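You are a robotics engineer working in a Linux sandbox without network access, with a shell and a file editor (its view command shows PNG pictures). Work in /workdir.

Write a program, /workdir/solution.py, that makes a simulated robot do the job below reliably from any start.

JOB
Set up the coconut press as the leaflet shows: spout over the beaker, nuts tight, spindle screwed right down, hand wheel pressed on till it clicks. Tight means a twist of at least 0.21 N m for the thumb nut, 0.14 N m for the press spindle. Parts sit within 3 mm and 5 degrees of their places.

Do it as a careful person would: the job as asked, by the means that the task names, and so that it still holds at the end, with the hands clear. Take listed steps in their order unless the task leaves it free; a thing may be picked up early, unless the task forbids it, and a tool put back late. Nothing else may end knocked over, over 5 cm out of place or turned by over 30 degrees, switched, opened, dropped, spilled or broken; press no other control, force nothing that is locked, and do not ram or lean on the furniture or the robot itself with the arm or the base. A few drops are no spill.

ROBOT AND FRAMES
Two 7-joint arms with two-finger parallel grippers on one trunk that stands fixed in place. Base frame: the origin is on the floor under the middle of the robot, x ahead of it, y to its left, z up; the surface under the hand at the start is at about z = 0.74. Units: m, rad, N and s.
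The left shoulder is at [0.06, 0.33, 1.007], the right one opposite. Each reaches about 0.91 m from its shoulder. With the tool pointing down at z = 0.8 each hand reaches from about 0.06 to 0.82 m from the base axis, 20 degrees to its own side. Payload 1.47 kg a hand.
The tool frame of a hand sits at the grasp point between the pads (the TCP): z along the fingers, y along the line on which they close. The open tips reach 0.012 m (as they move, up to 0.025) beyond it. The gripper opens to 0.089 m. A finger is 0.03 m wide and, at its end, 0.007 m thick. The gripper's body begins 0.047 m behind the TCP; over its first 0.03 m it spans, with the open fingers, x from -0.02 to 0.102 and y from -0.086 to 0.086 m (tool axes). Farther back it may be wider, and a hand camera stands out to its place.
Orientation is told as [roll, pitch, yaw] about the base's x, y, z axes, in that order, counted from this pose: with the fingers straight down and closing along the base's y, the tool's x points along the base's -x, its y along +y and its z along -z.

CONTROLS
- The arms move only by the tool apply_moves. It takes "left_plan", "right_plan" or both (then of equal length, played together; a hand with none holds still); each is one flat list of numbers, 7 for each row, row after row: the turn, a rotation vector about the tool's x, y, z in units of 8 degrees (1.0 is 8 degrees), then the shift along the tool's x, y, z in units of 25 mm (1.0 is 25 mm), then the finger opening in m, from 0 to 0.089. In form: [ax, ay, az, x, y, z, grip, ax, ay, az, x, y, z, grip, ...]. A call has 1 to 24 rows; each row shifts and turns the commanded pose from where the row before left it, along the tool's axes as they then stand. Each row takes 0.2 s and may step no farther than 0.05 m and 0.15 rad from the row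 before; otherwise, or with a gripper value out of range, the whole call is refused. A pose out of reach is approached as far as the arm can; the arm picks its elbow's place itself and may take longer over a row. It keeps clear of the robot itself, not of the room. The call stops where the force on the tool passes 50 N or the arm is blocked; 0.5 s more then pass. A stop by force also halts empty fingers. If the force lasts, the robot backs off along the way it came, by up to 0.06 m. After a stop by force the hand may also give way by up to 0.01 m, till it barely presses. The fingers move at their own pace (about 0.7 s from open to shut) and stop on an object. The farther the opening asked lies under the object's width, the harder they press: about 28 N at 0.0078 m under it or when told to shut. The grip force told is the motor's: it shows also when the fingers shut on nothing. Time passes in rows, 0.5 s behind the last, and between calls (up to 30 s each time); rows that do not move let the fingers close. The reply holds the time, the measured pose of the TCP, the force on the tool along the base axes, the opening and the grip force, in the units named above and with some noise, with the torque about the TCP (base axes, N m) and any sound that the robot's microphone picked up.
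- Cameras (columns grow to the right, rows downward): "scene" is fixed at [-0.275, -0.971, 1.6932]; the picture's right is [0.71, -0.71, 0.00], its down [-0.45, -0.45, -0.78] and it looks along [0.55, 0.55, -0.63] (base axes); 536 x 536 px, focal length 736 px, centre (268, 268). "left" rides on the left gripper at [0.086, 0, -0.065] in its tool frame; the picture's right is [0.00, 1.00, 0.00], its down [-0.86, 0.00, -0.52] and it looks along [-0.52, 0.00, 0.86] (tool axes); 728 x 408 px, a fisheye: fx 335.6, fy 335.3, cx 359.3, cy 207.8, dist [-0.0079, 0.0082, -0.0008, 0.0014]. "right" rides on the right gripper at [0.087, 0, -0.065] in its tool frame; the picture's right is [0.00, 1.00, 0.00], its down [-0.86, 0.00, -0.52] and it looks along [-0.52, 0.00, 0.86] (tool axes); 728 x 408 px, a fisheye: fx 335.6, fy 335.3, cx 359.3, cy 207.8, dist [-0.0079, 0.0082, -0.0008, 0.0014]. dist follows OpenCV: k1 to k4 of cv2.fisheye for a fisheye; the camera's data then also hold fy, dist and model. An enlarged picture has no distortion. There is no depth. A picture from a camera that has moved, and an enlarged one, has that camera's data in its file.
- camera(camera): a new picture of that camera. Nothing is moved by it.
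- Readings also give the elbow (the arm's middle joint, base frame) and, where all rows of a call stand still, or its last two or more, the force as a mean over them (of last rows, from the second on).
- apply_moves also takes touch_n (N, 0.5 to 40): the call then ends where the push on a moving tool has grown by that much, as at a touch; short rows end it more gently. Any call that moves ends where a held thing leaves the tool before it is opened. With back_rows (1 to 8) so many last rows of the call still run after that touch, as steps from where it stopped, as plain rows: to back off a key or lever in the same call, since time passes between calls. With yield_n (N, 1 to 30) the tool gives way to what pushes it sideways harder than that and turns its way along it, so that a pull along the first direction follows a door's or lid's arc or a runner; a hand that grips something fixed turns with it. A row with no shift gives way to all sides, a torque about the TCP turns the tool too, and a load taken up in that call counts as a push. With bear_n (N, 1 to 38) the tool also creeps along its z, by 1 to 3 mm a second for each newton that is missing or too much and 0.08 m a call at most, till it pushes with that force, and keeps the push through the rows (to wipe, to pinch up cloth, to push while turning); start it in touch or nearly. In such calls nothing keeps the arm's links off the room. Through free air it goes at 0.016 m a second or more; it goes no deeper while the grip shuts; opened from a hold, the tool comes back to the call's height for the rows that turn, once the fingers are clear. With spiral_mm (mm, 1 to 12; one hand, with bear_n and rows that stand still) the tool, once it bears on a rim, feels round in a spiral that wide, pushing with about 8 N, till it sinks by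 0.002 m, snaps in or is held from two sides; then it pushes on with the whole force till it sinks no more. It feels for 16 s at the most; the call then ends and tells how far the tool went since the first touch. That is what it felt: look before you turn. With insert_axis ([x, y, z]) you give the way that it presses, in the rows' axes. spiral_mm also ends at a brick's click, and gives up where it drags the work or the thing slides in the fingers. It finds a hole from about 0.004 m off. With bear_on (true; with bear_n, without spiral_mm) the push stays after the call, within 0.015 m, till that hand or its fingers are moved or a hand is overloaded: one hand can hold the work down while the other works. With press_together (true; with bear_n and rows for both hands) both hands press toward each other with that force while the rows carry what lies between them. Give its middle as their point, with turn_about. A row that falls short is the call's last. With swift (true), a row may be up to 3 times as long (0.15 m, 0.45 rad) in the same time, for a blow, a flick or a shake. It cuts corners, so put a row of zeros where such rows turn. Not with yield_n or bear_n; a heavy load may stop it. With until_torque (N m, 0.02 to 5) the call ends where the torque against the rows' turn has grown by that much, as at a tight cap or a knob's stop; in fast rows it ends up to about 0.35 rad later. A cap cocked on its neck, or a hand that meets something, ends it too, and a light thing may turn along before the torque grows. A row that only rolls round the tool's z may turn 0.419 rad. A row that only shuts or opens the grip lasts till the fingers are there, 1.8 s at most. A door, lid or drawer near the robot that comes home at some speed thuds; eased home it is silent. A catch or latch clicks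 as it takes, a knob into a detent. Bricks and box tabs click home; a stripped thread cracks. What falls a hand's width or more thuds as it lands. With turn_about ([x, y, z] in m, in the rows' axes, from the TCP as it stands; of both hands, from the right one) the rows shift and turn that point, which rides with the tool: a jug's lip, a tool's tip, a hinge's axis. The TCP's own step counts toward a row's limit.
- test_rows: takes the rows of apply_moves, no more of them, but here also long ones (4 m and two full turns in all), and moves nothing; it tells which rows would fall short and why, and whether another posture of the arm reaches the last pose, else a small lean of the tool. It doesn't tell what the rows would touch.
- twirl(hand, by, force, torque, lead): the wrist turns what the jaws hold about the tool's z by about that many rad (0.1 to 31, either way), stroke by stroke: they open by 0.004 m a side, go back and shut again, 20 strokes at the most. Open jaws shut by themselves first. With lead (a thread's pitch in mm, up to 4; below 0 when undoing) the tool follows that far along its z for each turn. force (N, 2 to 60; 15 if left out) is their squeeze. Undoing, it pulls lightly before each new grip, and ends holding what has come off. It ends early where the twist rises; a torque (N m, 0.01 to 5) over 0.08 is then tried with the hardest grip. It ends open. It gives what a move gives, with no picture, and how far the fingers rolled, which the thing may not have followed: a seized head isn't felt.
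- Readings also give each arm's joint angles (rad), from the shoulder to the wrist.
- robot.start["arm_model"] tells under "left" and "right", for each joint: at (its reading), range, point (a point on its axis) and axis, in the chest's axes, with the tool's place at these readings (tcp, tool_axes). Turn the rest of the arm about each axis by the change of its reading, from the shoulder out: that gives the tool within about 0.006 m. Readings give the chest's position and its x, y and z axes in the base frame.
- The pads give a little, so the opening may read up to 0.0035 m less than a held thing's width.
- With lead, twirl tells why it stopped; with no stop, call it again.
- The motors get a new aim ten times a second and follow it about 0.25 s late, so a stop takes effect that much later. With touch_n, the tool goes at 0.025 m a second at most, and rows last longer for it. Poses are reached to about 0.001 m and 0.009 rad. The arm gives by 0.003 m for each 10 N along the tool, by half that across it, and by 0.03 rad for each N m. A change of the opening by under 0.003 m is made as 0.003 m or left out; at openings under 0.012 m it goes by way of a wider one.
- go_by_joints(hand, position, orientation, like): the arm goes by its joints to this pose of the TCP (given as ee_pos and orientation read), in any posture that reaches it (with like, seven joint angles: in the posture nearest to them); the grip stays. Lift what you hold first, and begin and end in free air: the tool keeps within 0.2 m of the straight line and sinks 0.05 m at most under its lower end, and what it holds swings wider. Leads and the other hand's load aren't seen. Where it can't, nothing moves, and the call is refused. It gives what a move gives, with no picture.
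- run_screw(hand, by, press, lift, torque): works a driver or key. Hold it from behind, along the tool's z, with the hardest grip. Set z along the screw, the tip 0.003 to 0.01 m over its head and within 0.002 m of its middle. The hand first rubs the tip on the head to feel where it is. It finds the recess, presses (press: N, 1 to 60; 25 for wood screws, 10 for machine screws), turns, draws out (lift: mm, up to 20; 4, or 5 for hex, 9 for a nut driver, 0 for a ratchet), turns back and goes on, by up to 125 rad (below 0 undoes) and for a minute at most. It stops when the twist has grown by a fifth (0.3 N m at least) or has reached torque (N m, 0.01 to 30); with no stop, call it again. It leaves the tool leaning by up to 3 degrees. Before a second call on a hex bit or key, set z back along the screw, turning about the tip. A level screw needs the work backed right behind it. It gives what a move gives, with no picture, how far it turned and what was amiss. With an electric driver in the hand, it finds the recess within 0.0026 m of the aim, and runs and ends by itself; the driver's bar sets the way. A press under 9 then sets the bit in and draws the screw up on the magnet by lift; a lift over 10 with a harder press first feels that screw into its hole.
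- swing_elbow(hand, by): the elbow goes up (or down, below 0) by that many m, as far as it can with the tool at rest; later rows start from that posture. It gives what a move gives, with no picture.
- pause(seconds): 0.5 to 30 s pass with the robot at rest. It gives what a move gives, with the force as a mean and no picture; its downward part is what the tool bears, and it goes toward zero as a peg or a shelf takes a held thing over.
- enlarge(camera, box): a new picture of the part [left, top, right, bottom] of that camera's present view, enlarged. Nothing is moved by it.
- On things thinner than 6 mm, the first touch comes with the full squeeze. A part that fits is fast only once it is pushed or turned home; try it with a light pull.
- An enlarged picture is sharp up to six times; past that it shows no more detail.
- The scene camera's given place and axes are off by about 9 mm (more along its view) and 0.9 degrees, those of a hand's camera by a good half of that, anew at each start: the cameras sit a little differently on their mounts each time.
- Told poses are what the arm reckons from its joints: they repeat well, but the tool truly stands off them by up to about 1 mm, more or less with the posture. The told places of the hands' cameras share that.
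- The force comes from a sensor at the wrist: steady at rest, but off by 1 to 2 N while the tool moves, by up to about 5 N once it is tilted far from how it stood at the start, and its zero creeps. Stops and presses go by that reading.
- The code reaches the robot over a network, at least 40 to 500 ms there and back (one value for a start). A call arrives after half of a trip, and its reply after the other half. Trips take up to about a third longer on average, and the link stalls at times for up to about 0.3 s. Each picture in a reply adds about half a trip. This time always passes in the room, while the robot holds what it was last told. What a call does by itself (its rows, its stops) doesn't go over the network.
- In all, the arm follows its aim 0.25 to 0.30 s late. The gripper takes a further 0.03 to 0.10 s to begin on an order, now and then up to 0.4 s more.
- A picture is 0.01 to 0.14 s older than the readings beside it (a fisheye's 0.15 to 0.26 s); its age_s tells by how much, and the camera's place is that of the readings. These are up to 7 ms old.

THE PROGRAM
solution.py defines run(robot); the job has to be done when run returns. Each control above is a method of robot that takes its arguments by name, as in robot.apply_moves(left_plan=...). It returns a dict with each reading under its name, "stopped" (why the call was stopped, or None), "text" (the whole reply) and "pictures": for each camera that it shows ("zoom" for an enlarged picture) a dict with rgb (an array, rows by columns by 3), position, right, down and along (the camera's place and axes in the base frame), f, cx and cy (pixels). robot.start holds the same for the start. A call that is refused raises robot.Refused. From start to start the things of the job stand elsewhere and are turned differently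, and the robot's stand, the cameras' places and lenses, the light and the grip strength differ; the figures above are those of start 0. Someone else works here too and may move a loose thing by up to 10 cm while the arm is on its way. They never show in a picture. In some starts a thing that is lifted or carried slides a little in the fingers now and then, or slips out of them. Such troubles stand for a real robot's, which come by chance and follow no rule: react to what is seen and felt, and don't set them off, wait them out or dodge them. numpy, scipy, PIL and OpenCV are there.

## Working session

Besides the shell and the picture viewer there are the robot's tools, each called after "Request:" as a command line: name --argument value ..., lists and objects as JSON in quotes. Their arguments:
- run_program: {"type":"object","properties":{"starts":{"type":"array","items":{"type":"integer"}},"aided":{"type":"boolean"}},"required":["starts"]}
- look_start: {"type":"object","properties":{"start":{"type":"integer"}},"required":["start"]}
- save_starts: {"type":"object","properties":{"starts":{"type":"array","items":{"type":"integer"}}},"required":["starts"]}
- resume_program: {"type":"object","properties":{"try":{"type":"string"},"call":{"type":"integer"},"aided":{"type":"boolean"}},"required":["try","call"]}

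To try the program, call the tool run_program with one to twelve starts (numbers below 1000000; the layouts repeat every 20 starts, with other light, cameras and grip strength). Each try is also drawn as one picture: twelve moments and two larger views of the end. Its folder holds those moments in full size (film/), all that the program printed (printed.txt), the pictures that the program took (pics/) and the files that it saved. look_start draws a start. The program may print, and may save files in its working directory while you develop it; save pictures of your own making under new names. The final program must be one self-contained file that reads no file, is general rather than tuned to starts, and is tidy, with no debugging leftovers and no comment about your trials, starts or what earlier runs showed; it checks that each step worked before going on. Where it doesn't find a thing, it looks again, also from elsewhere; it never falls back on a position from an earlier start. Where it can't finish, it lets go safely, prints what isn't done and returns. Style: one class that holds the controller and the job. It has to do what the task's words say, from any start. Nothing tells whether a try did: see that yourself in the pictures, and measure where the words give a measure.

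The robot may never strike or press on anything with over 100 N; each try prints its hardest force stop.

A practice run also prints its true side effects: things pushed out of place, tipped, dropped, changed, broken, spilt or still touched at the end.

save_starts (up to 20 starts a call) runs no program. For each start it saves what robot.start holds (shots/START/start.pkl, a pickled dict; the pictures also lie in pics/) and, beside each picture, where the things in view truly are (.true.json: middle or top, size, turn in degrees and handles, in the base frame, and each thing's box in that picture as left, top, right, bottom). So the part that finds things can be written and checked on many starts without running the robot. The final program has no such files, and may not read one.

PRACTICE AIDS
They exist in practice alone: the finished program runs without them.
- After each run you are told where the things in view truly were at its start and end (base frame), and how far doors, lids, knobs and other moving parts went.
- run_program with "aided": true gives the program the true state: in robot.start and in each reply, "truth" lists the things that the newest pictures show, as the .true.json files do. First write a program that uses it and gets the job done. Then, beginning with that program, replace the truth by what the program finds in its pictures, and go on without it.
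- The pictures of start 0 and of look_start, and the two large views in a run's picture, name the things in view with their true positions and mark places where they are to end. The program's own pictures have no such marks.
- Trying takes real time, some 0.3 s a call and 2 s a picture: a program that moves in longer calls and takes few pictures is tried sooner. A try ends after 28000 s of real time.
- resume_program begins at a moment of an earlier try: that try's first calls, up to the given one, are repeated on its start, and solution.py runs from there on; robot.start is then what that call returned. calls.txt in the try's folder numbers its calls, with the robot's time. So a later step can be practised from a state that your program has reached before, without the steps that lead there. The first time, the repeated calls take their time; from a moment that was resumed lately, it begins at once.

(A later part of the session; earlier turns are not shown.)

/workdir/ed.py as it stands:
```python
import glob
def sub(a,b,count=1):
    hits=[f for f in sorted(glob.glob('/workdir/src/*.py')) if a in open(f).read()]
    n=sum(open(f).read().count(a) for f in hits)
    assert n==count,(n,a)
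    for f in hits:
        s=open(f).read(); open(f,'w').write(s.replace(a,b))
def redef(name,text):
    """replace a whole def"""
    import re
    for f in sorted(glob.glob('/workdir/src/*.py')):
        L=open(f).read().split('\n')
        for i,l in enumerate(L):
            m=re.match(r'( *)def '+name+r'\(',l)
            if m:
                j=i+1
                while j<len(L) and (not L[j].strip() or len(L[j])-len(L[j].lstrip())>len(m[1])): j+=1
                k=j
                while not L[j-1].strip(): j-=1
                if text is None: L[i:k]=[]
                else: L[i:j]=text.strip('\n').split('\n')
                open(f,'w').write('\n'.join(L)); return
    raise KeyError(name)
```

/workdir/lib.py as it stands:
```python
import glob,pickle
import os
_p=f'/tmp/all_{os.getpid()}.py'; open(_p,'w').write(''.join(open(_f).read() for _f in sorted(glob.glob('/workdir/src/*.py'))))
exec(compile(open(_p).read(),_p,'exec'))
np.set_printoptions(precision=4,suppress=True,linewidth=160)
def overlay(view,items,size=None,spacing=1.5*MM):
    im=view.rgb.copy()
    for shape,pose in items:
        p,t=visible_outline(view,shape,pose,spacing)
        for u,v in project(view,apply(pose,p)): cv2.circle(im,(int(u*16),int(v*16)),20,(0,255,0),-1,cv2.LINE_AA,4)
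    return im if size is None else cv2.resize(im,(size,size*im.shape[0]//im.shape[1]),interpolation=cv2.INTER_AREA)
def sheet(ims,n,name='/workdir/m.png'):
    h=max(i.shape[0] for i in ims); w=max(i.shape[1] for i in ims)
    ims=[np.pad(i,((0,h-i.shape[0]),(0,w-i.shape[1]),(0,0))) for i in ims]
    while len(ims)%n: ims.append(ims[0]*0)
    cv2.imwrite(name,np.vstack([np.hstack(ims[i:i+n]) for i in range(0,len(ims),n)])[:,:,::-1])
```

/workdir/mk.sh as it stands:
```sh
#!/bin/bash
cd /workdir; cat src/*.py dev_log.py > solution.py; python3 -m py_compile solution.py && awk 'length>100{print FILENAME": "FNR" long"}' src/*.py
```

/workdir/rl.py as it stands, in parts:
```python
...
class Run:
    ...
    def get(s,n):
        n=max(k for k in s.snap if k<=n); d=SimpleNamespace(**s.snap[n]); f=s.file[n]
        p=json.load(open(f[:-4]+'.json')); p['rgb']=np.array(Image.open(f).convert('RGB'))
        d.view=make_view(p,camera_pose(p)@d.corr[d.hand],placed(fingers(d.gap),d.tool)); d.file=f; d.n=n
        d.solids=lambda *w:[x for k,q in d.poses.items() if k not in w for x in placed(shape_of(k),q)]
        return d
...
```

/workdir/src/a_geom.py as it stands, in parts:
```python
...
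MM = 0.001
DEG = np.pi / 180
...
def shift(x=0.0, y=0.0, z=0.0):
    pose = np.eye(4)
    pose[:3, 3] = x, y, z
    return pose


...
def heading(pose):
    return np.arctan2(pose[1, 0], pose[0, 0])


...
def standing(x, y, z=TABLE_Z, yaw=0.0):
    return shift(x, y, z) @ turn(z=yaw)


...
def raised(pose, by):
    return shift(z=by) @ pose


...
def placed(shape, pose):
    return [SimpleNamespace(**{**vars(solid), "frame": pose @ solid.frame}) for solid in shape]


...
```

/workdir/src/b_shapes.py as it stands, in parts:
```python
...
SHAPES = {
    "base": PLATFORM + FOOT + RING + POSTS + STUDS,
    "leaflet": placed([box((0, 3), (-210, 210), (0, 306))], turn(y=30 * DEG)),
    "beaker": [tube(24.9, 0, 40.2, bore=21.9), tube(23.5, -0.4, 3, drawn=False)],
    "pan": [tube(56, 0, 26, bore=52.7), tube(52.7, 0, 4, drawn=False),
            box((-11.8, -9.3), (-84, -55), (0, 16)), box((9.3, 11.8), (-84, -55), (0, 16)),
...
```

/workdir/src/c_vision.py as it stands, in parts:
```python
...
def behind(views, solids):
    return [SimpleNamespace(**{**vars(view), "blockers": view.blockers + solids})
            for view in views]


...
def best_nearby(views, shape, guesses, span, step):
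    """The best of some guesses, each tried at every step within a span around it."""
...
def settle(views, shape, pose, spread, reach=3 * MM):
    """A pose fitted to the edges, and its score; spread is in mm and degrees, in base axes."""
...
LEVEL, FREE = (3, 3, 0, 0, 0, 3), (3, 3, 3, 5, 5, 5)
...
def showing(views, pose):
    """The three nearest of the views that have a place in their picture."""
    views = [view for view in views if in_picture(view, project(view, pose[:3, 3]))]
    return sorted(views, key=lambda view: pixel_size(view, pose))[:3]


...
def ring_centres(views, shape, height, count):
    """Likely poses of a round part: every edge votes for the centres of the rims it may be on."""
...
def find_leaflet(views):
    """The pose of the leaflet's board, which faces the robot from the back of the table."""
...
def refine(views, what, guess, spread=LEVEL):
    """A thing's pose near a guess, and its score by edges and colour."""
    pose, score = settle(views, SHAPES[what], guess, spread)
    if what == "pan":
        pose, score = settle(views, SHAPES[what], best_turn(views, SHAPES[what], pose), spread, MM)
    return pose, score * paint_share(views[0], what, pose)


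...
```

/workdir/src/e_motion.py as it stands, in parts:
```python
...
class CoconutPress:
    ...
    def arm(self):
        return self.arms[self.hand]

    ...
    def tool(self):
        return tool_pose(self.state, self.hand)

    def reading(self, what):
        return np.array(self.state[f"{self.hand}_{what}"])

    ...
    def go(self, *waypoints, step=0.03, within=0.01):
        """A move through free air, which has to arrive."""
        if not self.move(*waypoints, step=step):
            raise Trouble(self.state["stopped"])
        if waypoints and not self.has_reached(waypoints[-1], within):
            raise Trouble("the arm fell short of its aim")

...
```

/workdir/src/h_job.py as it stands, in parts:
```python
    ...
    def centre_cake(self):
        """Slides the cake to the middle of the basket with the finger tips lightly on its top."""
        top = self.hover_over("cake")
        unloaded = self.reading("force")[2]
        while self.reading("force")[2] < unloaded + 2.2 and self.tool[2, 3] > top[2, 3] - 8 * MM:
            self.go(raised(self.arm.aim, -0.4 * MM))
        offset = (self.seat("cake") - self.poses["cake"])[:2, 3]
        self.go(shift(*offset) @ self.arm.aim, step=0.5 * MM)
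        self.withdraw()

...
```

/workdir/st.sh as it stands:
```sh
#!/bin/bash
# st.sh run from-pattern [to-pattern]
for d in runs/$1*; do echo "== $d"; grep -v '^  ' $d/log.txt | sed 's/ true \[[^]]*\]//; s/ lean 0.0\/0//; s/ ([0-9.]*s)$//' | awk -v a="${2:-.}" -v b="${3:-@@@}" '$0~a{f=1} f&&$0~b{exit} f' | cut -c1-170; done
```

```bash
cd /workdir && cat > e2.py <<'EOF'
from ed import *
sub('''        unloaded = self.reading("force")[2]
        while self.reading("force")[2] < unloaded + 2.2 and self.tool[2, 3] > top[2, 3] - 8 * MM:
            self.go(raised(self.arm.aim, -0.4 * MM))
''','''        unloaded, felt = self.reading("force")[2], 0
        while felt < 2 and self.tool[2, 3] > top[2, 3] - 8 * MM:
            self.go(raised(self.arm.aim, -0.4 * MM))
            felt += self.reading("force")[2] > unloaded + 2
''')
EOF
python3 e2.py && ./mk.sh
```

```text
(no output)
```

Request:
run_program --starts '[220,221,222,223,224,225,226,227,228,229,231,235]'

```text
start 220: the program ran to its end; ended at 1795 s after 853 calls; force stops 0; side effects: none; picture: runs/041_start220/film.png
truly, at the start (base frame, m): coconut press base middle [0.378, -0.11, 0.838], turned -42.0 degrees; milk beaker middle [0.292, 0.132, 0.76], turned -101.0 degrees; spout pan middle [0.455, 0.108, 0.753], turned -96.0 degrees; press basket middle [0.547, 0.294, 0.771], turned 39.0 degrees; grated coconut cake middle [0.376, 0.289, 0.768], turned -73.0 degrees; pressing plate middle [0.295, -0.317, 0.759], turned 149.0 degrees; cross bar middle [0.574, -0.465, 0.75], turned 68.0 degrees; thumb nut middle [0.313, -0.442, 0.748], turned 169.0 degrees; thumb nut middle [0.406, -0.4, 0.748], turned 8.0 degrees; press spindle middle [0.421, -0.33, 0.756], turned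 -33.0 degrees; hand wheel middle [0.457, -0.57, 0.756], turned 25.0 degrees; spindle holder middle [0.431, -0.303, 0.755], turned -100.0 degrees; leaflet middle [0.727, -0.06, 0.873], turned -86.0 degrees
truly, at the end (base frame, m): coconut press base middle [0.379, -0.11, 0.838], turned -42.0 degrees; milk beaker middle [0.337, -0.156, 0.775], turned -115.0 degrees; spout pan middle [0.39, -0.097, 0.819], turned -42.0 degrees; press basket middle [0.401, -0.087, 0.841], turned 57.0 degrees; pressing plate middle [0.4, -0.087, 0.877], turned -119.0 degrees; cross bar middle [0.401, -0.087, 0.912], turned -43.0 degrees; thumb nut middle [0.339, -0.032, 0.926], turned -72.0 degrees; thumb nut middle [0.461, -0.142, 0.926], turned 40.0 degrees; press spindle middle [0.401, -0.087, 0.933], turned -50.0 degrees; hand wheel middle [0.401, -0.087, 0.973], turned 87.0 degrees; spindle holder middle [0.431, -0.303, 0.755], turned -100.0 degrees; coconut dish middle [0.376, 0.289, 0.745], turned -73.0 degrees
Trouble with the pan: stopped in row 8 (left hand): the held thing left the tool; the commanded pose is now the measured one.
Trouble with the second nut: stopped in row 4 (right hand): the held thing left the tool; the commanded pose is now the measured one.
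The press is set up.

start 221: the program ran to its end; ended at 1198 s after 546 calls; force stops 0; side effects: none; picture: runs/041_start221/film.png
truly, at the start (base frame, m): coconut press base middle [0.497, 0.034, 0.838], turned -84.0 degrees; milk beaker middle [0.295, 0.129, 0.76], turned 32.0 degrees; spout pan middle [0.477, 0.237, 0.753], turned -70.0 degrees; press basket middle [0.525, 0.417, 0.771], turned -145.0 degrees; grated coconut cake middle [0.326, 0.392, 0.768], turned -93.0 degrees; pressing plate middle [0.302, -0.145, 0.759], turned 150.0 degrees; cross bar middle [0.548, -0.291, 0.75], turned 60.0 degrees; thumb nut middle [0.332, -0.252, 0.748], turned -173.0 degrees; thumb nut middle [0.307, -0.437, 0.748], turned 38.0 degrees; press spindle middle [0.33, -0.021, 0.752], turned -116.0 degrees; hand wheel middle [0.394, -0.33, 0.756], turned -144.0 degrees; spindle holder middle [0.425, -0.21, 0.755], turned -90.0 degrees; leaflet middle [0.736, -0.035, 0.873], turned -91.0 degrees; coconut dish middle [0.326, 0.392, 0.745], turned -93.0 degrees
truly, at the end (base frame, m): coconut press base middle [0.497, 0.034, 0.838], turned -84.0 degrees; milk beaker middle [0.435, 0.027, 0.775], turned -20.0 degrees; spout pan middle [0.514, 0.035, 0.819], turned -84.0 degrees; press basket middle [0.53, 0.037, 0.841], turned -155.0 degrees; grated coconut cake middle [0.53, 0.037, 0.834], turned -144.0 degrees; pressing plate middle [0.53, 0.036, 0.877], turned 170.0 degrees; cross bar middle [0.529, 0.037, 0.912], turned 96.0 degrees; thumb nut middle [0.52, 0.118, 0.926], turned 119.0 degrees; thumb nut middle [0.537, -0.045, 0.926], turned 46.0 degrees; press spindle middle [0.529, 0.037, 0.933], turned -141.0 degrees; hand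 wheel middle [0.529, 0.037, 0.973], turned -108.0 degrees; coconut dish middle [0.327, 0.392, 0.745], turned -93.0 degrees
The press is set up.

start 222: the program ran to its end; ended at 1207 s after 573 calls; force stops 0; side effects: none; picture: runs/041_start222/film.png
truly, at the start (base frame, m): coconut press base middle [0.401, 0.006, 0.838], turned 104.0 degrees; milk beaker middle [0.331, 0.232, 0.76], turned -166.0 degrees; spout pan middle [0.505, 0.271, 0.753], turned -18.0 degrees; press basket middle [0.485, 0.445, 0.771], turned -172.0 degrees; grated coconut cake middle [0.339, 0.358, 0.768], turned -83.0 degrees; pressing plate middle [0.34, -0.312, 0.759], turned -170.0 degrees; cross bar middle [0.567, -0.134, 0.75], turned 93.0 degrees; thumb nut middle [0.248, -0.192, 0.748], turned -66.0 degrees; thumb nut middle [0.303, -0.446, 0.748], turned 24.0 degrees; press spindle middle [0.482, -0.205, 0.752], turned -76.0 degrees; hand wheel middle [0.454, -0.4, 0.756], turned -32.0 degrees; spindle holder middle [0.425, -0.21, 0.755], turned -90.0 degrees; leaflet middle [0.728, 0.021, 0.873], turned -83.0 degrees; coconut dish middle [0.339, 0.358, 0.745], turned -83.0 degrees
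truly, at the end (base frame, m): coconut press base middle [0.401, 0.006, 0.838], turned 104.0 degrees; milk beaker middle [0.462, 0.021, 0.775], turned -138.0 degrees; spout pan middle [0.385, 0.002, 0.819], turned 103.0 degrees; press basket middle [0.37, -0.001, 0.841], turned 172.0 degrees; pressing plate middle [0.369, -0.001, 0.877], turned -110.0 degrees; cross bar middle [0.37, -0.003, 0.912], turned 104.0 degrees; thumb nut middle [0.351, 0.078, 0.926], turned -32.0 degrees; thumb nut middle [0.39, -0.081, 0.926], turned 87.0 degrees; press spindle middle [0.37, -0.003, 0.933], turned 47.0 degrees; hand wheel middle [0.37, -0.003, 0.973], turned 26.0 degrees; coconut dish middle [0.339, 0.357, 0.745], turned -83.0 degrees
The press is set up.

start 223: the program ran to its end; ended at 238 s after 120 calls; force stops 0; side effects: none; picture: runs/041_start223/film.png
truly, at the start (base frame, m): coconut press base middle [0.598, -0.03, 0.838], turned -180.0 degrees; milk beaker middle [0.378, 0.148, 0.76], turned 92.0 degrees; spout pan middle [0.568, 0.196, 0.753], turned 98.0 degrees; press basket middle [0.672, 0.443, 0.771], turned 109.0 degrees; grated coconut cake middle [0.525, 0.357, 0.768], turned -80.0 degrees; pressing plate middle [0.417, 0.015, 0.759], turned -124.0 degrees; cross bar middle [0.75, -0.375, 0.75], turned -147.0 degrees; thumb nut middle [0.463, -0.363, 0.748], turned 110.0 degrees; thumb nut middle [0.524, -0.458, 0.748], turned -48.0 degrees; press spindle middle [0.572, -0.182, 0.752], turned 16.0 degrees; hand wheel middle [0.368, -0.182, 0.756], turned -41.0 degrees; spindle holder middle [0.525, -0.26, 0.755], turned -90.0 degrees; coconut dish middle [0.525, 0.357, 0.745], turned -80.0 degrees
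truly, at the end (base frame, m): coconut press base middle [0.598, -0.03, 0.838], turned -180.0 degrees; milk beaker middle [0.378, 0.148, 0.76], turned 92.0 degrees; spout pan middle [0.568, 0.196, 0.753], turned 98.0 degrees; press basket middle [0.672, 0.443, 0.771], turned 109.0 degrees; grated coconut cake middle [0.525, 0.357, 0.768], turned -80.0 degrees; pressing plate middle [0.417, 0.015, 0.759], turned -124.0 degrees; cross bar middle [0.75, -0.375, 0.75], turned -147.0 degrees; thumb nut middle [0.463, -0.363, 0.748], turned 110.0 degrees; thumb nut middle [0.524, -0.458, 0.748], turned -48.0 degrees; press spindle middle [0.572, -0.182, 0.752], turned 16.0 degrees; hand wheel middle [0.368, -0.182, 0.756], turned -41.0 degrees; coconut dish middle [0.525, 0.357, 0.745], turned -80.0 degrees; spindle holder middle [0.525, -0.26, 0.755], turned -90.0 degrees
Looking again: the pan was not found.
Stopped: it found no way there; nothing moved. Not done: beaker, pan, basket, cake, plate, bar, first nut, second nut, spindle, wheel.

start 224: the program ran to its end; ended at 1038 s after 551 calls; force stops 0; side effects: none; picture: runs/041_start224/film.png
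truly, at the start (base frame, m): coconut press base middle [0.509, -0.066, 0.838], turned 79.0 degrees; milk beaker middle [0.369, 0.141, 0.76], turned -9.0 degrees; spout pan middle [0.558, 0.164, 0.753], turned -110.0 degrees; press basket middle [0.551, 0.345, 0.771], turned 91.0 degrees; grated coconut cake middle [0.367, 0.276, 0.768], turned -100.0 degrees; pressing plate middle [0.335, 0.023, 0.759], turned 7.0 degrees; cross bar middle [0.745, -0.332, 0.75], turned 19.0 degrees; thumb nut middle [0.409, -0.292, 0.748], turned -152.0 degrees; thumb nut middle [0.334, -0.459, 0.748], turned -55.0 degrees; press spindle middle [0.569, -0.345, 0.752], turned -15.0 degrees; hand wheel middle [0.463, -0.476, 0.756], turned 27.0 degrees; spindle holder middle [0.475, -0.26, 0.755], turned -90.0 degrees; coconut dish middle [0.367, 0.276, 0.745], turned -100.0 degrees; leaflet middle [0.787, 0.028, 0.873], turned -87.0 degrees
truly, at the end (base frame, m): coconut press base middle [0.509, -0.066, 0.838], turned 79.0 degrees; milk beaker middle [0.57, -0.077, 0.775], turned -81.0 degrees; spout pan middle [0.492, -0.064, 0.819], turned 79.0 degrees; press basket middle [0.478, -0.061, 0.841], turned 65.0 degrees; grated coconut cake middle [0.478, -0.061, 0.834], turned -139.0 degrees; pressing plate middle [0.479, -0.061, 0.877], turned -5.0 degrees; cross bar middle [0.478, -0.06, 0.912], turned 79.0 degrees; thumb nut middle [0.493, 0.02, 0.926], turned -176.0 degrees; thumb nut middle [0.463, -0.141, 0.926], turned -19.0 degrees; press spindle middle [0.478, -0.06, 0.933], turned -129.0 degrees; hand wheel middle [0.478, -0.06, 0.973], turned 75.0 degrees; coconut dish middle [0.367, 0.275, 0.745], turned -100.0 degrees; spindle holder middle [0.475, -0.26,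 0.755], turned -90.0 degrees
The press is set up.

start 225: the program ran to its end; ended at 1118 s after 579 calls; force stops 0; side effects: none; picture: runs/041_start225/film.png
truly, at the start (base frame, m): coconut press base middle [0.55, 0.128, 0.838], turned 56.0 degrees; milk beaker middle [0.364, 0.026, 0.76], turned -134.0 degrees; spout pan middle [0.649, 0.346, 0.753], turned -88.0 degrees; press basket middle [0.677, 0.534, 0.771], turned 118.0 degrees; grated coconut cake middle [0.41, 0.448, 0.768], turned -63.0 degrees; pressing plate middle [0.392, -0.083, 0.759], turned -169.0 degrees; cross bar middle [0.729, -0.223, 0.75], turned -169.0 degrees; thumb nut middle [0.357, -0.186, 0.748], turned 175.0 degrees; thumb nut middle [0.435, -0.336, 0.748], turned -158.0 degrees; press spindle middle [0.595, -0.095, 0.752], turned 100.0 degrees; hand wheel middle [0.555, -0.309, 0.756], turned 38.0 degrees; spindle holder middle [0.525, -0.11, 0.755], turned -90.0 degrees; coconut dish middle [0.41, 0.448, 0.745], turned -63.0 degrees
truly, at the end (base frame, m): coconut press base middle [0.55, 0.128, 0.838], turned 56.0 degrees; milk beaker middle [0.602, 0.094, 0.775], turned -123.0 degrees; spout pan middle [0.536, 0.138, 0.819], turned 57.0 degrees; press basket middle [0.523, 0.146, 0.841], turned -168.0 degrees; pressing plate middle [0.523, 0.146, 0.877], turned -112.0 degrees; cross bar middle [0.524, 0.145, 0.912], turned -124.0 degrees; thumb nut middle [0.479, 0.077, 0.926], turned -171.0 degrees; thumb nut middle [0.57, 0.214, 0.926], turned 38.0 degrees; press spindle middle [0.524, 0.145, 0.933], turned -60.0 degrees; hand wheel middle [0.524, 0.145, 0.973], turned -60.0 degrees; coconut dish middle [0.41, 0.448, 0.745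], turned -63.0 degrees
The press is set up.

start 226: the program ran to its end; ended at 1006 s after 524 calls; force stops 0; side effects: none; picture: runs/041_start226/film.png
truly, at the start (base frame, m): coconut press base middle [0.542, -0.057, 0.838], turned -98.0 degrees; milk beaker middle [0.487, 0.14, 0.76], turned 157.0 degrees; spout pan middle [0.636, 0.142, 0.753], turned 103.0 degrees; press basket middle [0.602, 0.29, 0.771], turned 62.0 degrees; grated coconut cake middle [0.449, 0.288, 0.768], turned -102.0 degrees; pressing plate middle [0.367, -0.134, 0.759], turned -166.0 degrees; cross bar middle [0.664, -0.331, 0.75], turned -86.0 degrees; thumb nut middle [0.436, -0.329, 0.748], turned 152.0 degrees; thumb nut middle [0.403, -0.425, 0.748], turned 113.0 degrees; press spindle middle [0.497, -0.179, 0.752], turned 176.0 degrees; hand wheel middle [0.568, -0.364, 0.756], turned 91.0 degrees; spindle holder middle [0.525, -0.26, 0.755], turned -90.0 degrees; coconut dish middle [0.449, 0.288, 0.745], turned -102.0 degrees; leaflet middle [0.841, 0.081, 0.873], turned -90.0 degrees
truly, at the end (base frame, m): coconut press base middle [0.542, -0.057, 0.838], turned -98.0 degrees; milk beaker middle [0.48, -0.048, 0.775], turned 179.0 degrees; spout pan middle [0.559, -0.059, 0.819], turned -98.0 degrees; press basket middle [0.574, -0.062, 0.841], turned -83.0 degrees; grated coconut cake middle [0.575, -0.062, 0.834], turned -142.0 degrees; pressing plate middle [0.574, -0.062, 0.877], turned -175.0 degrees; cross bar middle [0.574, -0.06, 0.912], turned 82.0 degrees; thumb nut middle [0.584, 0.02, 0.926], turned -96.0 degrees; thumb nut middle [0.561, -0.142, 0.926], turned 136.0 degrees; press spindle middle [0.574, -0.06,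 0.933], turned 22.0 degrees; hand wheel middle [0.574, -0.06, 0.973], turned 112.0 degrees; coconut dish middle [0.449, 0.288, 0.745], turned -102.0 degrees; spindle holder middle [0.525, -0.26, 0.755], turned -90.0 degrees
The press is set up.

start 227: the program ran to its end; ended at 1893 s after 887 calls; force stops 0; side effects: none; picture: runs/041_start227/film.png
truly, at the start (base frame, m): coconut press base middle [0.493, 0.111, 0.838], turned 3.0 degrees; milk beaker middle [0.339, 0.258, 0.76], turned 111.0 degrees; spout pan middle [0.484, 0.31, 0.753], turned -70.0 degrees; press basket middle [0.502, 0.535, 0.771], turned -83.0 degrees; grated coconut cake middle [0.303, 0.426, 0.768], turned -86.0 degrees; pressing plate middle [0.284, 0.163, 0.759], turned -4.0 degrees; cross bar middle [0.54, -0.251, 0.75], turned 98.0 degrees; thumb nut middle [0.304, -0.244, 0.748], turned -87.0 degrees; thumb nut middle [0.333, -0.295, 0.748], turned 88.0 degrees; press spindle middle [0.319, -0.096, 0.752], turned -31.0 degrees; hand wheel middle [0.441, -0.27, 0.756], turned 127.0 degrees; spindle holder middle [0.425, -0.16, 0.755], turned -90.0 degrees
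truly, at the end (base frame, m): coconut press base middle [0.493, 0.111, 0.838], turned 3.0 degrees; milk beaker middle [0.496, 0.048, 0.775], turned 23.0 degrees; spout pan middle [0.492, 0.128, 0.819], turned 3.0 degrees; press basket middle [0.491, 0.143, 0.841], turned -169.0 degrees; pressing plate middle [0.491, 0.143, 0.877], turned 5.0 degrees; cross bar middle [0.491, 0.143, 0.912], turned 3.0 degrees; thumb nut middle [0.573, 0.147, 0.926], turned -113.0 degrees; thumb nut middle [0.409, 0.138, 0.926], turned -145.0 degrees; press spindle middle [0.491, 0.143, 0.933], turned -36.0 degrees; hand wheel middle [0.491, 0.143, 0.973], turned 40.0 degrees; coconut dish middle [0.303, 0.426, 0.745], turned -86.0 degrees
Trouble with the plate: stopped in row 4 (left hand): the held thing left the tool; the commanded pose is now the measured one.
Trouble with the plate: the plate is not where it was.
Trouble with the second nut: stopped in row 4 (right hand): the held thing left the tool; the commanded pose is now the measured one.
Trouble with the second nut: stopped in row 9 (right hand): the held thing left the tool; the commanded pose is now the measured one.
Trouble with the spindle: stopped in row 14 (right hand): the held thing left the tool; the commanded pose is now the measured one.
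The press is set up.

start 228: the program ran to its end; ended at 1173 s after 611 calls; force stops 0; side effects: none; picture: runs/041_start228/film.png
truly, at the start (base frame, m): coconut press base middle [0.481, -0.046, 0.838], turned -88.0 degrees; milk beaker middle [0.348, 0.128, 0.76], turned 135.0 degrees; spout pan middle [0.558, 0.181, 0.753], turned -89.0 degrees; press basket middle [0.546, 0.384, 0.771], turned -147.0 degrees; grated coconut cake middle [0.355, 0.322, 0.768], turned -97.0 degrees; pressing plate middle [0.324, -0.251, 0.759], turned -117.0 degrees; cross bar middle [0.564, -0.285, 0.75], turned -97.0 degrees; thumb nut middle [0.341, -0.43, 0.748], turned 44.0 degrees; thumb nut middle [0.292, -0.509, 0.748], turned -68.0 degrees; press spindle middle [0.419, -0.32, 0.752], turned -113.0 degrees; hand wheel middle [0.452, -0.461, 0.756], turned 175.0 degrees; spindle holder middle [0.475, -0.26, 0.755], turned -90.0 degrees; coconut dish middle [0.355, 0.322, 0.745], turned -97.0 degrees; leaflet middle [0.79, -0.024, 0.873], turned -85.0 degrees
truly, at the end (base frame, m): coconut press base middle [0.481, -0.046, 0.838], turned -88.0 degrees; milk beaker middle [0.419, -0.048, 0.775], turned 77.0 degrees; spout pan middle [0.499, -0.045, 0.819], turned -88.0 degrees; press basket middle [0.513, -0.044, 0.841], turned -161.0 degrees; grated coconut cake middle [0.514, -0.046, 0.834], turned -145.0 degrees; pressing plate middle [0.513, -0.045, 0.877], turned -88.0 degrees; cross bar middle [0.512, -0.044, 0.912], turned -88.0 degrees; thumb nut middle [0.509, 0.037, 0.926], turned 20.0 degrees; thumb nut middle [0.515, -0.127, 0.926], turned -21.0 degrees; press spindle middle [0.512, -0.044, 0.933], turned 140.0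 degrees; hand wheel middle [0.512, -0.044, 0.973], turned -137.0 degrees; coconut dish middle [0.355, 0.322, 0.745], turned -97.0 degrees; spindle holder middle [0.475, -0.26, 0.755], turned -90.0 degrees
Trouble with the pan: the pan is not where it was.
The press is set up.

start 229: the program ran to its end; ended at 1064 s after 551 calls; force stops 0; side effects: none; picture: runs/041_start229/film.png
truly, at the start (base frame, m): coconut press base middle [0.406, 0.087, 0.838], turned 87.0 degrees; milk beaker middle [0.366, 0.258, 0.76], turned -14.0 degrees; spout pan middle [0.584, 0.323, 0.753], turned -98.0 degrees; press basket middle [0.757, 0.391, 0.771], turned 138.0 degrees; grated coconut cake middle [0.435, 0.491, 0.768], turned -63.0 degrees; pressing plate middle [0.597, 0.084, 0.759], turned 141.0 degrees; cross bar middle [0.582, -0.282, 0.75], turned -81.0 degrees; thumb nut middle [0.465, -0.176, 0.748], turned -109.0 degrees; thumb nut middle [0.369, -0.253, 0.748], turned 151.0 degrees; press spindle middle [0.386, -0.095, 0.752], turned 107.0 degrees; hand wheel middle [0.474, -0.312, 0.756], turned -149.0 degrees; spindle holder middle [0.525, -0.11, 0.755], turned -90.0 degrees; coconut dish middle [0.435, 0.491, 0.745], turned -63.0 degrees
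truly, at the end (base frame, m): coconut press base middle [0.406, 0.087, 0.838], turned 87.0 degrees; milk beaker middle [0.469, 0.084, 0.775], turned -62.0 degrees; spout pan middle [0.388, 0.088, 0.819], turned 87.0 degrees; press basket middle [0.374, 0.088, 0.841], turned 75.0 degrees; pressing plate middle [0.375, 0.088, 0.877], turned 122.0 degrees; cross bar middle [0.374, 0.089, 0.912], turned 87.0 degrees; thumb nut middle [0.37, 0.007, 0.926], turned -93.0 degrees; thumb nut middle [0.379, 0.171, 0.926], turned 164.0 degrees; press spindle middle [0.374, 0.089, 0.933], turned -42.0 degrees; hand wheel middle [0.374, 0.089, 0.973], turned -92.0 degrees; coconut dish middle [0.435, 0.49, 0.745], turned -63.0 degrees
The press is set up.

start 231: the program ran to its end; ended at 1740 s after 844 calls; force stops 0; side effects: none; picture: runs/041_start231/film.png
truly, at the start (base frame, m): coconut press base middle [0.546, -0.001, 0.838], turned -95.0 degrees; milk beaker middle [0.393, 0.074, 0.76], turned -172.0 degrees; spout pan middle [0.616, 0.211, 0.753], turned -59.0 degrees; press basket middle [0.639, 0.361, 0.771], turned -86.0 degrees; grated coconut cake middle [0.406, 0.387, 0.768], turned -110.0 degrees; pressing plate middle [0.656, -0.248, 0.759], turned -109.0 degrees; cross bar middle [0.577, -0.146, 0.75], turned 177.0 degrees; thumb nut middle [0.386, -0.2, 0.748], turned -4.0 degrees; thumb nut middle [0.377, -0.354, 0.748], turned 174.0 degrees; press spindle middle [0.432, -0.301, 0.752], turned 109.0 degrees; hand wheel middle [0.53, -0.332, 0.756], turned 133.0 degrees; coconut dish middle [0.406, 0.387, 0.745], turned -110.0 degrees; spindle holder middle [0.525, -0.21, 0.755], turned -90.0 degrees
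truly, at the end (base frame, m): coconut press base middle [0.546, -0.001, 0.838], turned -95.0 degrees; milk beaker middle [0.484, 0.004, 0.775], turned 139.0 degrees; spout pan middle [0.563, -0.003, 0.819], turned -95.0 degrees; press basket middle [0.578, -0.004, 0.841], turned 134.0 degrees; pressing plate middle [0.578, -0.004, 0.877], turned -85.0 degrees; cross bar middle [0.578, -0.003, 0.912], turned 85.0 degrees; thumb nut middle [0.57, -0.085, 0.926], turned 56.0 degrees; thumb nut middle [0.584, 0.078, 0.926], turned -67.0 degrees; press spindle middle [0.578, -0.003, 0.933], turned 149.0 degrees; hand wheel middle [0.578, -0.003, 0.973], turned 158.0 degrees; coconut dish middle [0.406, 0.387, 0.745], turned -110.0 degrees
Trouble with the pan: the pan is not where it was.
Trouble with the second nut: stopped in row 4 (right hand): the held thing left the tool; the commanded pose is now the measured one.
Trouble with the second nut: stopped in row 24 (right hand): the held thing left the tool; the commanded pose is now the measured one.
The press is set up.

start 235: the program ran to its end; ended at 1094 s after 550 calls; force stops 0; side effects: none; picture: runs/041_start235/film.png
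truly, at the start (base frame, m): coconut press base middle [0.507, 0.014, 0.838], turned -102.0 degrees; milk beaker middle [0.424, 0.199, 0.76], turned 81.0 degrees; spout pan middle [0.585, 0.255, 0.753], turned -92.0 degrees; press basket middle [0.636, 0.393, 0.771], turned -67.0 degrees; grated coconut cake middle [0.411, 0.324, 0.768], turned -80.0 degrees; pressing plate middle [0.418, -0.177, 0.759], turned 176.0 degrees; cross bar middle [0.754, -0.342, 0.75], turned 21.0 degrees; thumb nut middle [0.355, -0.278, 0.748], turned -99.0 degrees; thumb nut middle [0.354, -0.413, 0.748], turned -149.0 degrees; press spindle middle [0.527, -0.106, 0.752], turned -106.0 degrees; hand wheel middle [0.518, -0.365, 0.756], turned -24.0 degrees; spindle holder middle [0.556, -0.187, 0.755], turned -74.0 degrees; coconut dish middle [0.411, 0.324, 0.745], turned -80.0 degrees; leaflet middle [0.781, 0.008, 0.873], turned -91.0 degrees
truly, at the end (base frame, m): coconut press base middle [0.507, 0.014, 0.838], turned -102.0 degrees; milk beaker middle [0.447, 0.027, 0.775], turned 83.0 degrees; spout pan middle [0.524, 0.01, 0.819], turned -103.0 degrees; press basket middle [0.539, 0.006, 0.841], turned -110.0 degrees; grated coconut cake middle [0.539, 0.007, 0.834], turned -134.0 degrees; pressing plate middle [0.539, 0.006, 0.877], turned 178.0 degrees; cross bar middle [0.538, 0.008, 0.912], turned 78.0 degrees; thumb nut middle [0.556, 0.088, 0.926], turned 145.0 degrees; thumb nut middle [0.521, -0.073, 0.926], turned -115.0 degrees; press spindle middle [0.538, 0.008, 0.933], turned -14.0 degrees; hand wheel middle [0.538, 0.008, 0.973], turned 8.0 degrees; coconut dish middle [0.411, 0.324, 0.745], turned -79.0 degrees
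The press is set up.
```

```bash
cd /workdir; ./st.sh 041_start223 | cut -c1-130; grep -v "enlarge\|camera" runs/041_start223/log.txt | tail -16 | sed 's/ F \[[^]]*\] M \[[^]]*\]//' | cut -c1-170; grep -H weak runs/0{39,40,41}*/log.txt | awk '{print $(NF-1),$NF}' | sort | awk '{a[$1]=a[$1]" "$2} END{for(k in a) print k,substr(a[k],1,110)}'; grep -h "calib score" runs/0{39,40,41}*/log.txt | cut -d' ' -f3 | sort | head -8 | tr '\n' ' '
```

```text
== runs/041_start223
#4 t12/6 > take_stock 0.5
calib score 0.651
#47 < calibrate_camera right [-3.6 -4.7 -5.5] [-1.7  9.   4.4] at [597.5 -62.1   0. ] lean 0.0
calib score 0.635
#67 < calibrate_camera left [-0.6  2.9  3.1] [ -5.2   2.4 -10. ] at [597.6 -61.6   0. ] lean 0.0
weak pan 0.24
#67 !! take_stock the pan was not found
#67 t124/147 > take_stock 0.4
calib score 0.652
#112 < calibrate_camera right [-0.3  0.2 -0. ] [ 0.6  1.2 -1.5] at [597.7 -62.2   0. ] lean 0.0
#115 t228/209 > free_hand 
  #98 t194 apply r  p [573.2 -71.3 300.6] o [0.004, 0.002, 1.035] g 88.8 0.0 J [-0.2  0.5  1.   1.4 -0.4  1.5  2.8] 
  #101 t199 apply r  p [628.9 -67.1 300. ] o [0.0, 0.0, 2.257] g 88.8 0.1 J [-0.1  0.8  1.   1.  -0.6  1.7  1.6] 
  #102 t200 apply r  p [628.8 -67.2 300.2] o [0.0, 0.0, 2.257] g 88.8 0.0 J [-0.1  0.8  1.   1.  -0.6  1.7  1.6] 
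  #105 t208 apply r  p [581.1  18.3 300.5] o [-0.002, 0.002, -1.238] g 88.8 0.0 J [ 0.   0.9  1.4  1.  -1.   1.8 -0.9] 
  #106 t209 apply r  p [581.1  18.2 300.7] o [-0.002, 0.002, -1.238] g 88.8 0.1 J [ 0.   0.9  1.4  1.  -1.   1.8 -0.9] 
  #109 t214 apply r  p [548.6 -26.9 300. ] o [0.003, -0.003, -0.014] g 88.8 0.1 J [-0.3  1.   1.7  1.3 -1.   1.8 -2. ] 
  #110 t215 apply r  p [548.2 -27.5 300.1] o [0.002, -0.003, -0.014] g 88.8 0.0 J [-0.3  1.   1.7  1.3 -1.   1.8 -2. ] 
calib score 0.652
  #113 t220 apply r  p [548.  -27.  330.6] o [0.002, -0.002, -0.014] g 88.8 0.0 J [-0.3  0.9  1.7  1.2 -1.   1.8 -2.1] 
  #114 t226 apply r  p [ 397.4 -421.7  329.9] o [0.002, 0.004, -2.89] g 88.8 0.0 J [-2.   0.9  2.3  2.1 -0.7  1.7  0.2] 
  #115 t228 apply r  p [ 361.1 -520.2  329.9] o [0.003, 0.002, 2.58] g 88.8 0.1 J [-2.3  0.9  2.3  2.1 -0.7  1.7  0.7] 
#115 t228/209 > free_hand 
  #116 t231 apply r  p [ 360.6 -520.3  405.1] o [0.003, 0.002, 2.58] g 88.8 0.2 J [-2.3  0.8  2.3  1.9 -0.6  1.8  0.6] 
  #117 t232 apply r  p [ 360.6 -520.3  404.9] o [0.003, 0.002, 2.58] g 88.8 0.1 J [-2.3  0.8  2.3  1.9 -0.6  1.8  0.6] 
  #118 t234 apply r  p [ 360.6 -520.   329.5] o [-0.002, 0.0, 2.58] g 88.8 0.0 J [-2.3  0.9  2.3  2.1 -0.7  1.7  0.7] 
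  #119 t238 go_by r  p [ 359.7 -519.7  330. ] o [0.002, 0.002, 2.579] g 88.8 0.1 J [-0.6 -0.4 -0.   2.2 -0.   1.4  0. ] 
pan  0.24 0.34 0.35 0.37 0.37 0.37 0.37 0.37 0.37 0.38 0.38 0.38 0.38 0.39 0.39 0.39 0.39 0.4 0.4 0.41 0.41 0.41 0
cake  0.05 0.08 0.17 0.36 0.43 0.44 0.44
nut  0.42
beaker  0.44 0.44 0.45 0.45 0.45
holder  0.4 0.43 0.44
0.569 0.586 0.591 0.595 0.596 0.596 0.598 0.604 
```

```bash
cd /workdir && grep -h "!! place" runs/0*/log.txt | cut -d' ' -f4- | sed 's/stopped in row [0-9]* ([a-z]* hand)//' | cut -c1-60 | sort | uniq -c | sort -rn | head -24; cat > t4.py <<'EOF'
from rl import *
R=Run('041_start223'); ks=sorted(R.snap); last=R.snap[[k for k in ks if k>67][0]]
for k in ks[:6]: R.snap[k]['corr']=last['corr']
views=[R.get(k).view for k in ks[:6]]
base=R.snap[[k for k in ks if k<=67][-1]]['poses']['base']
S=placed(SHAPES['base'],base)+placed(SHAPES['leaflet'],find_leaflet(views)); V=behind(views,S); shape=SHAPES['pan']; ims=[]
for g in ring_centres(V,shape,0,6):
    near=showing(V,g); p,s=refine(near,'pan',best_nearby(near,shape,[g],4*MM,2*MM)); print(g[:2,3],p[:2,3],heading(p)/DEG,s)
    if not ims: ims=[overlay(v,[(shape,p)],728,3*MM) for v in near[:2]]
t=standing(.568,.196,yaw=98*DEG)@shift(y=.015); print(t[:2,3],settle(showing(V,t),shape,t,LEVEL)[1])
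sheet(ims,2)
EOF
python3 t4.py
```

```text
     41 test drop
     40 : the held thing left the tool; the commanded pose is now th
     15 the spindle lies where no hand can take it
     11 the cake was not found
      8 the second nut is not where it was
      8 the second nut has fallen so that no hand can right it
      7 the pan is not where it was
      5 the first nut has fallen so that no hand can right it
      5 the cake is not where it was
      5 the cake doesn't come up with the fingers
      3 the plate is not where it was
      3 the bar lies where no hand can take it
      3 the arm fell short of its aim
      2 the spindle is nowhere to be seen
      2 the plate has fallen so that no hand can right it
      2 the fingers didn't get around the bar
      2 the basket is not where it was
      2 the bar doesn't go into its place
      1 the wheel was not found
      1 the wheel is nowhere to be seen
      1 the wheel is not where it was
      1 the spindle doesn't come up with the fingers
      1 the plate could not be put in its place
      1 the pan is nowhere to be seen
[0.555 0.195] [0.5529 0.1943] 98.07071697658706 0.23643941211276123
[0.531 0.327] [0.5295 0.331 ] -157.3074181345425 0.10820532589269494
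[0.519 0.39 ] [0.5189 0.3913] -179.856882863792 0.10032206579488578
[0.387 0.645] [0.3857 0.6412] 63.237320663656355 0.10488699624649626
[ 0.435 -0.012] [ 0.4364 -0.0097] 42.669196791475166 0.05954326058341556
[0.366 0.174] [0.3654 0.1785] -77.81124023524987 0.07257389659220584
[0.5531 0.1939] 0.23533963291119112
```

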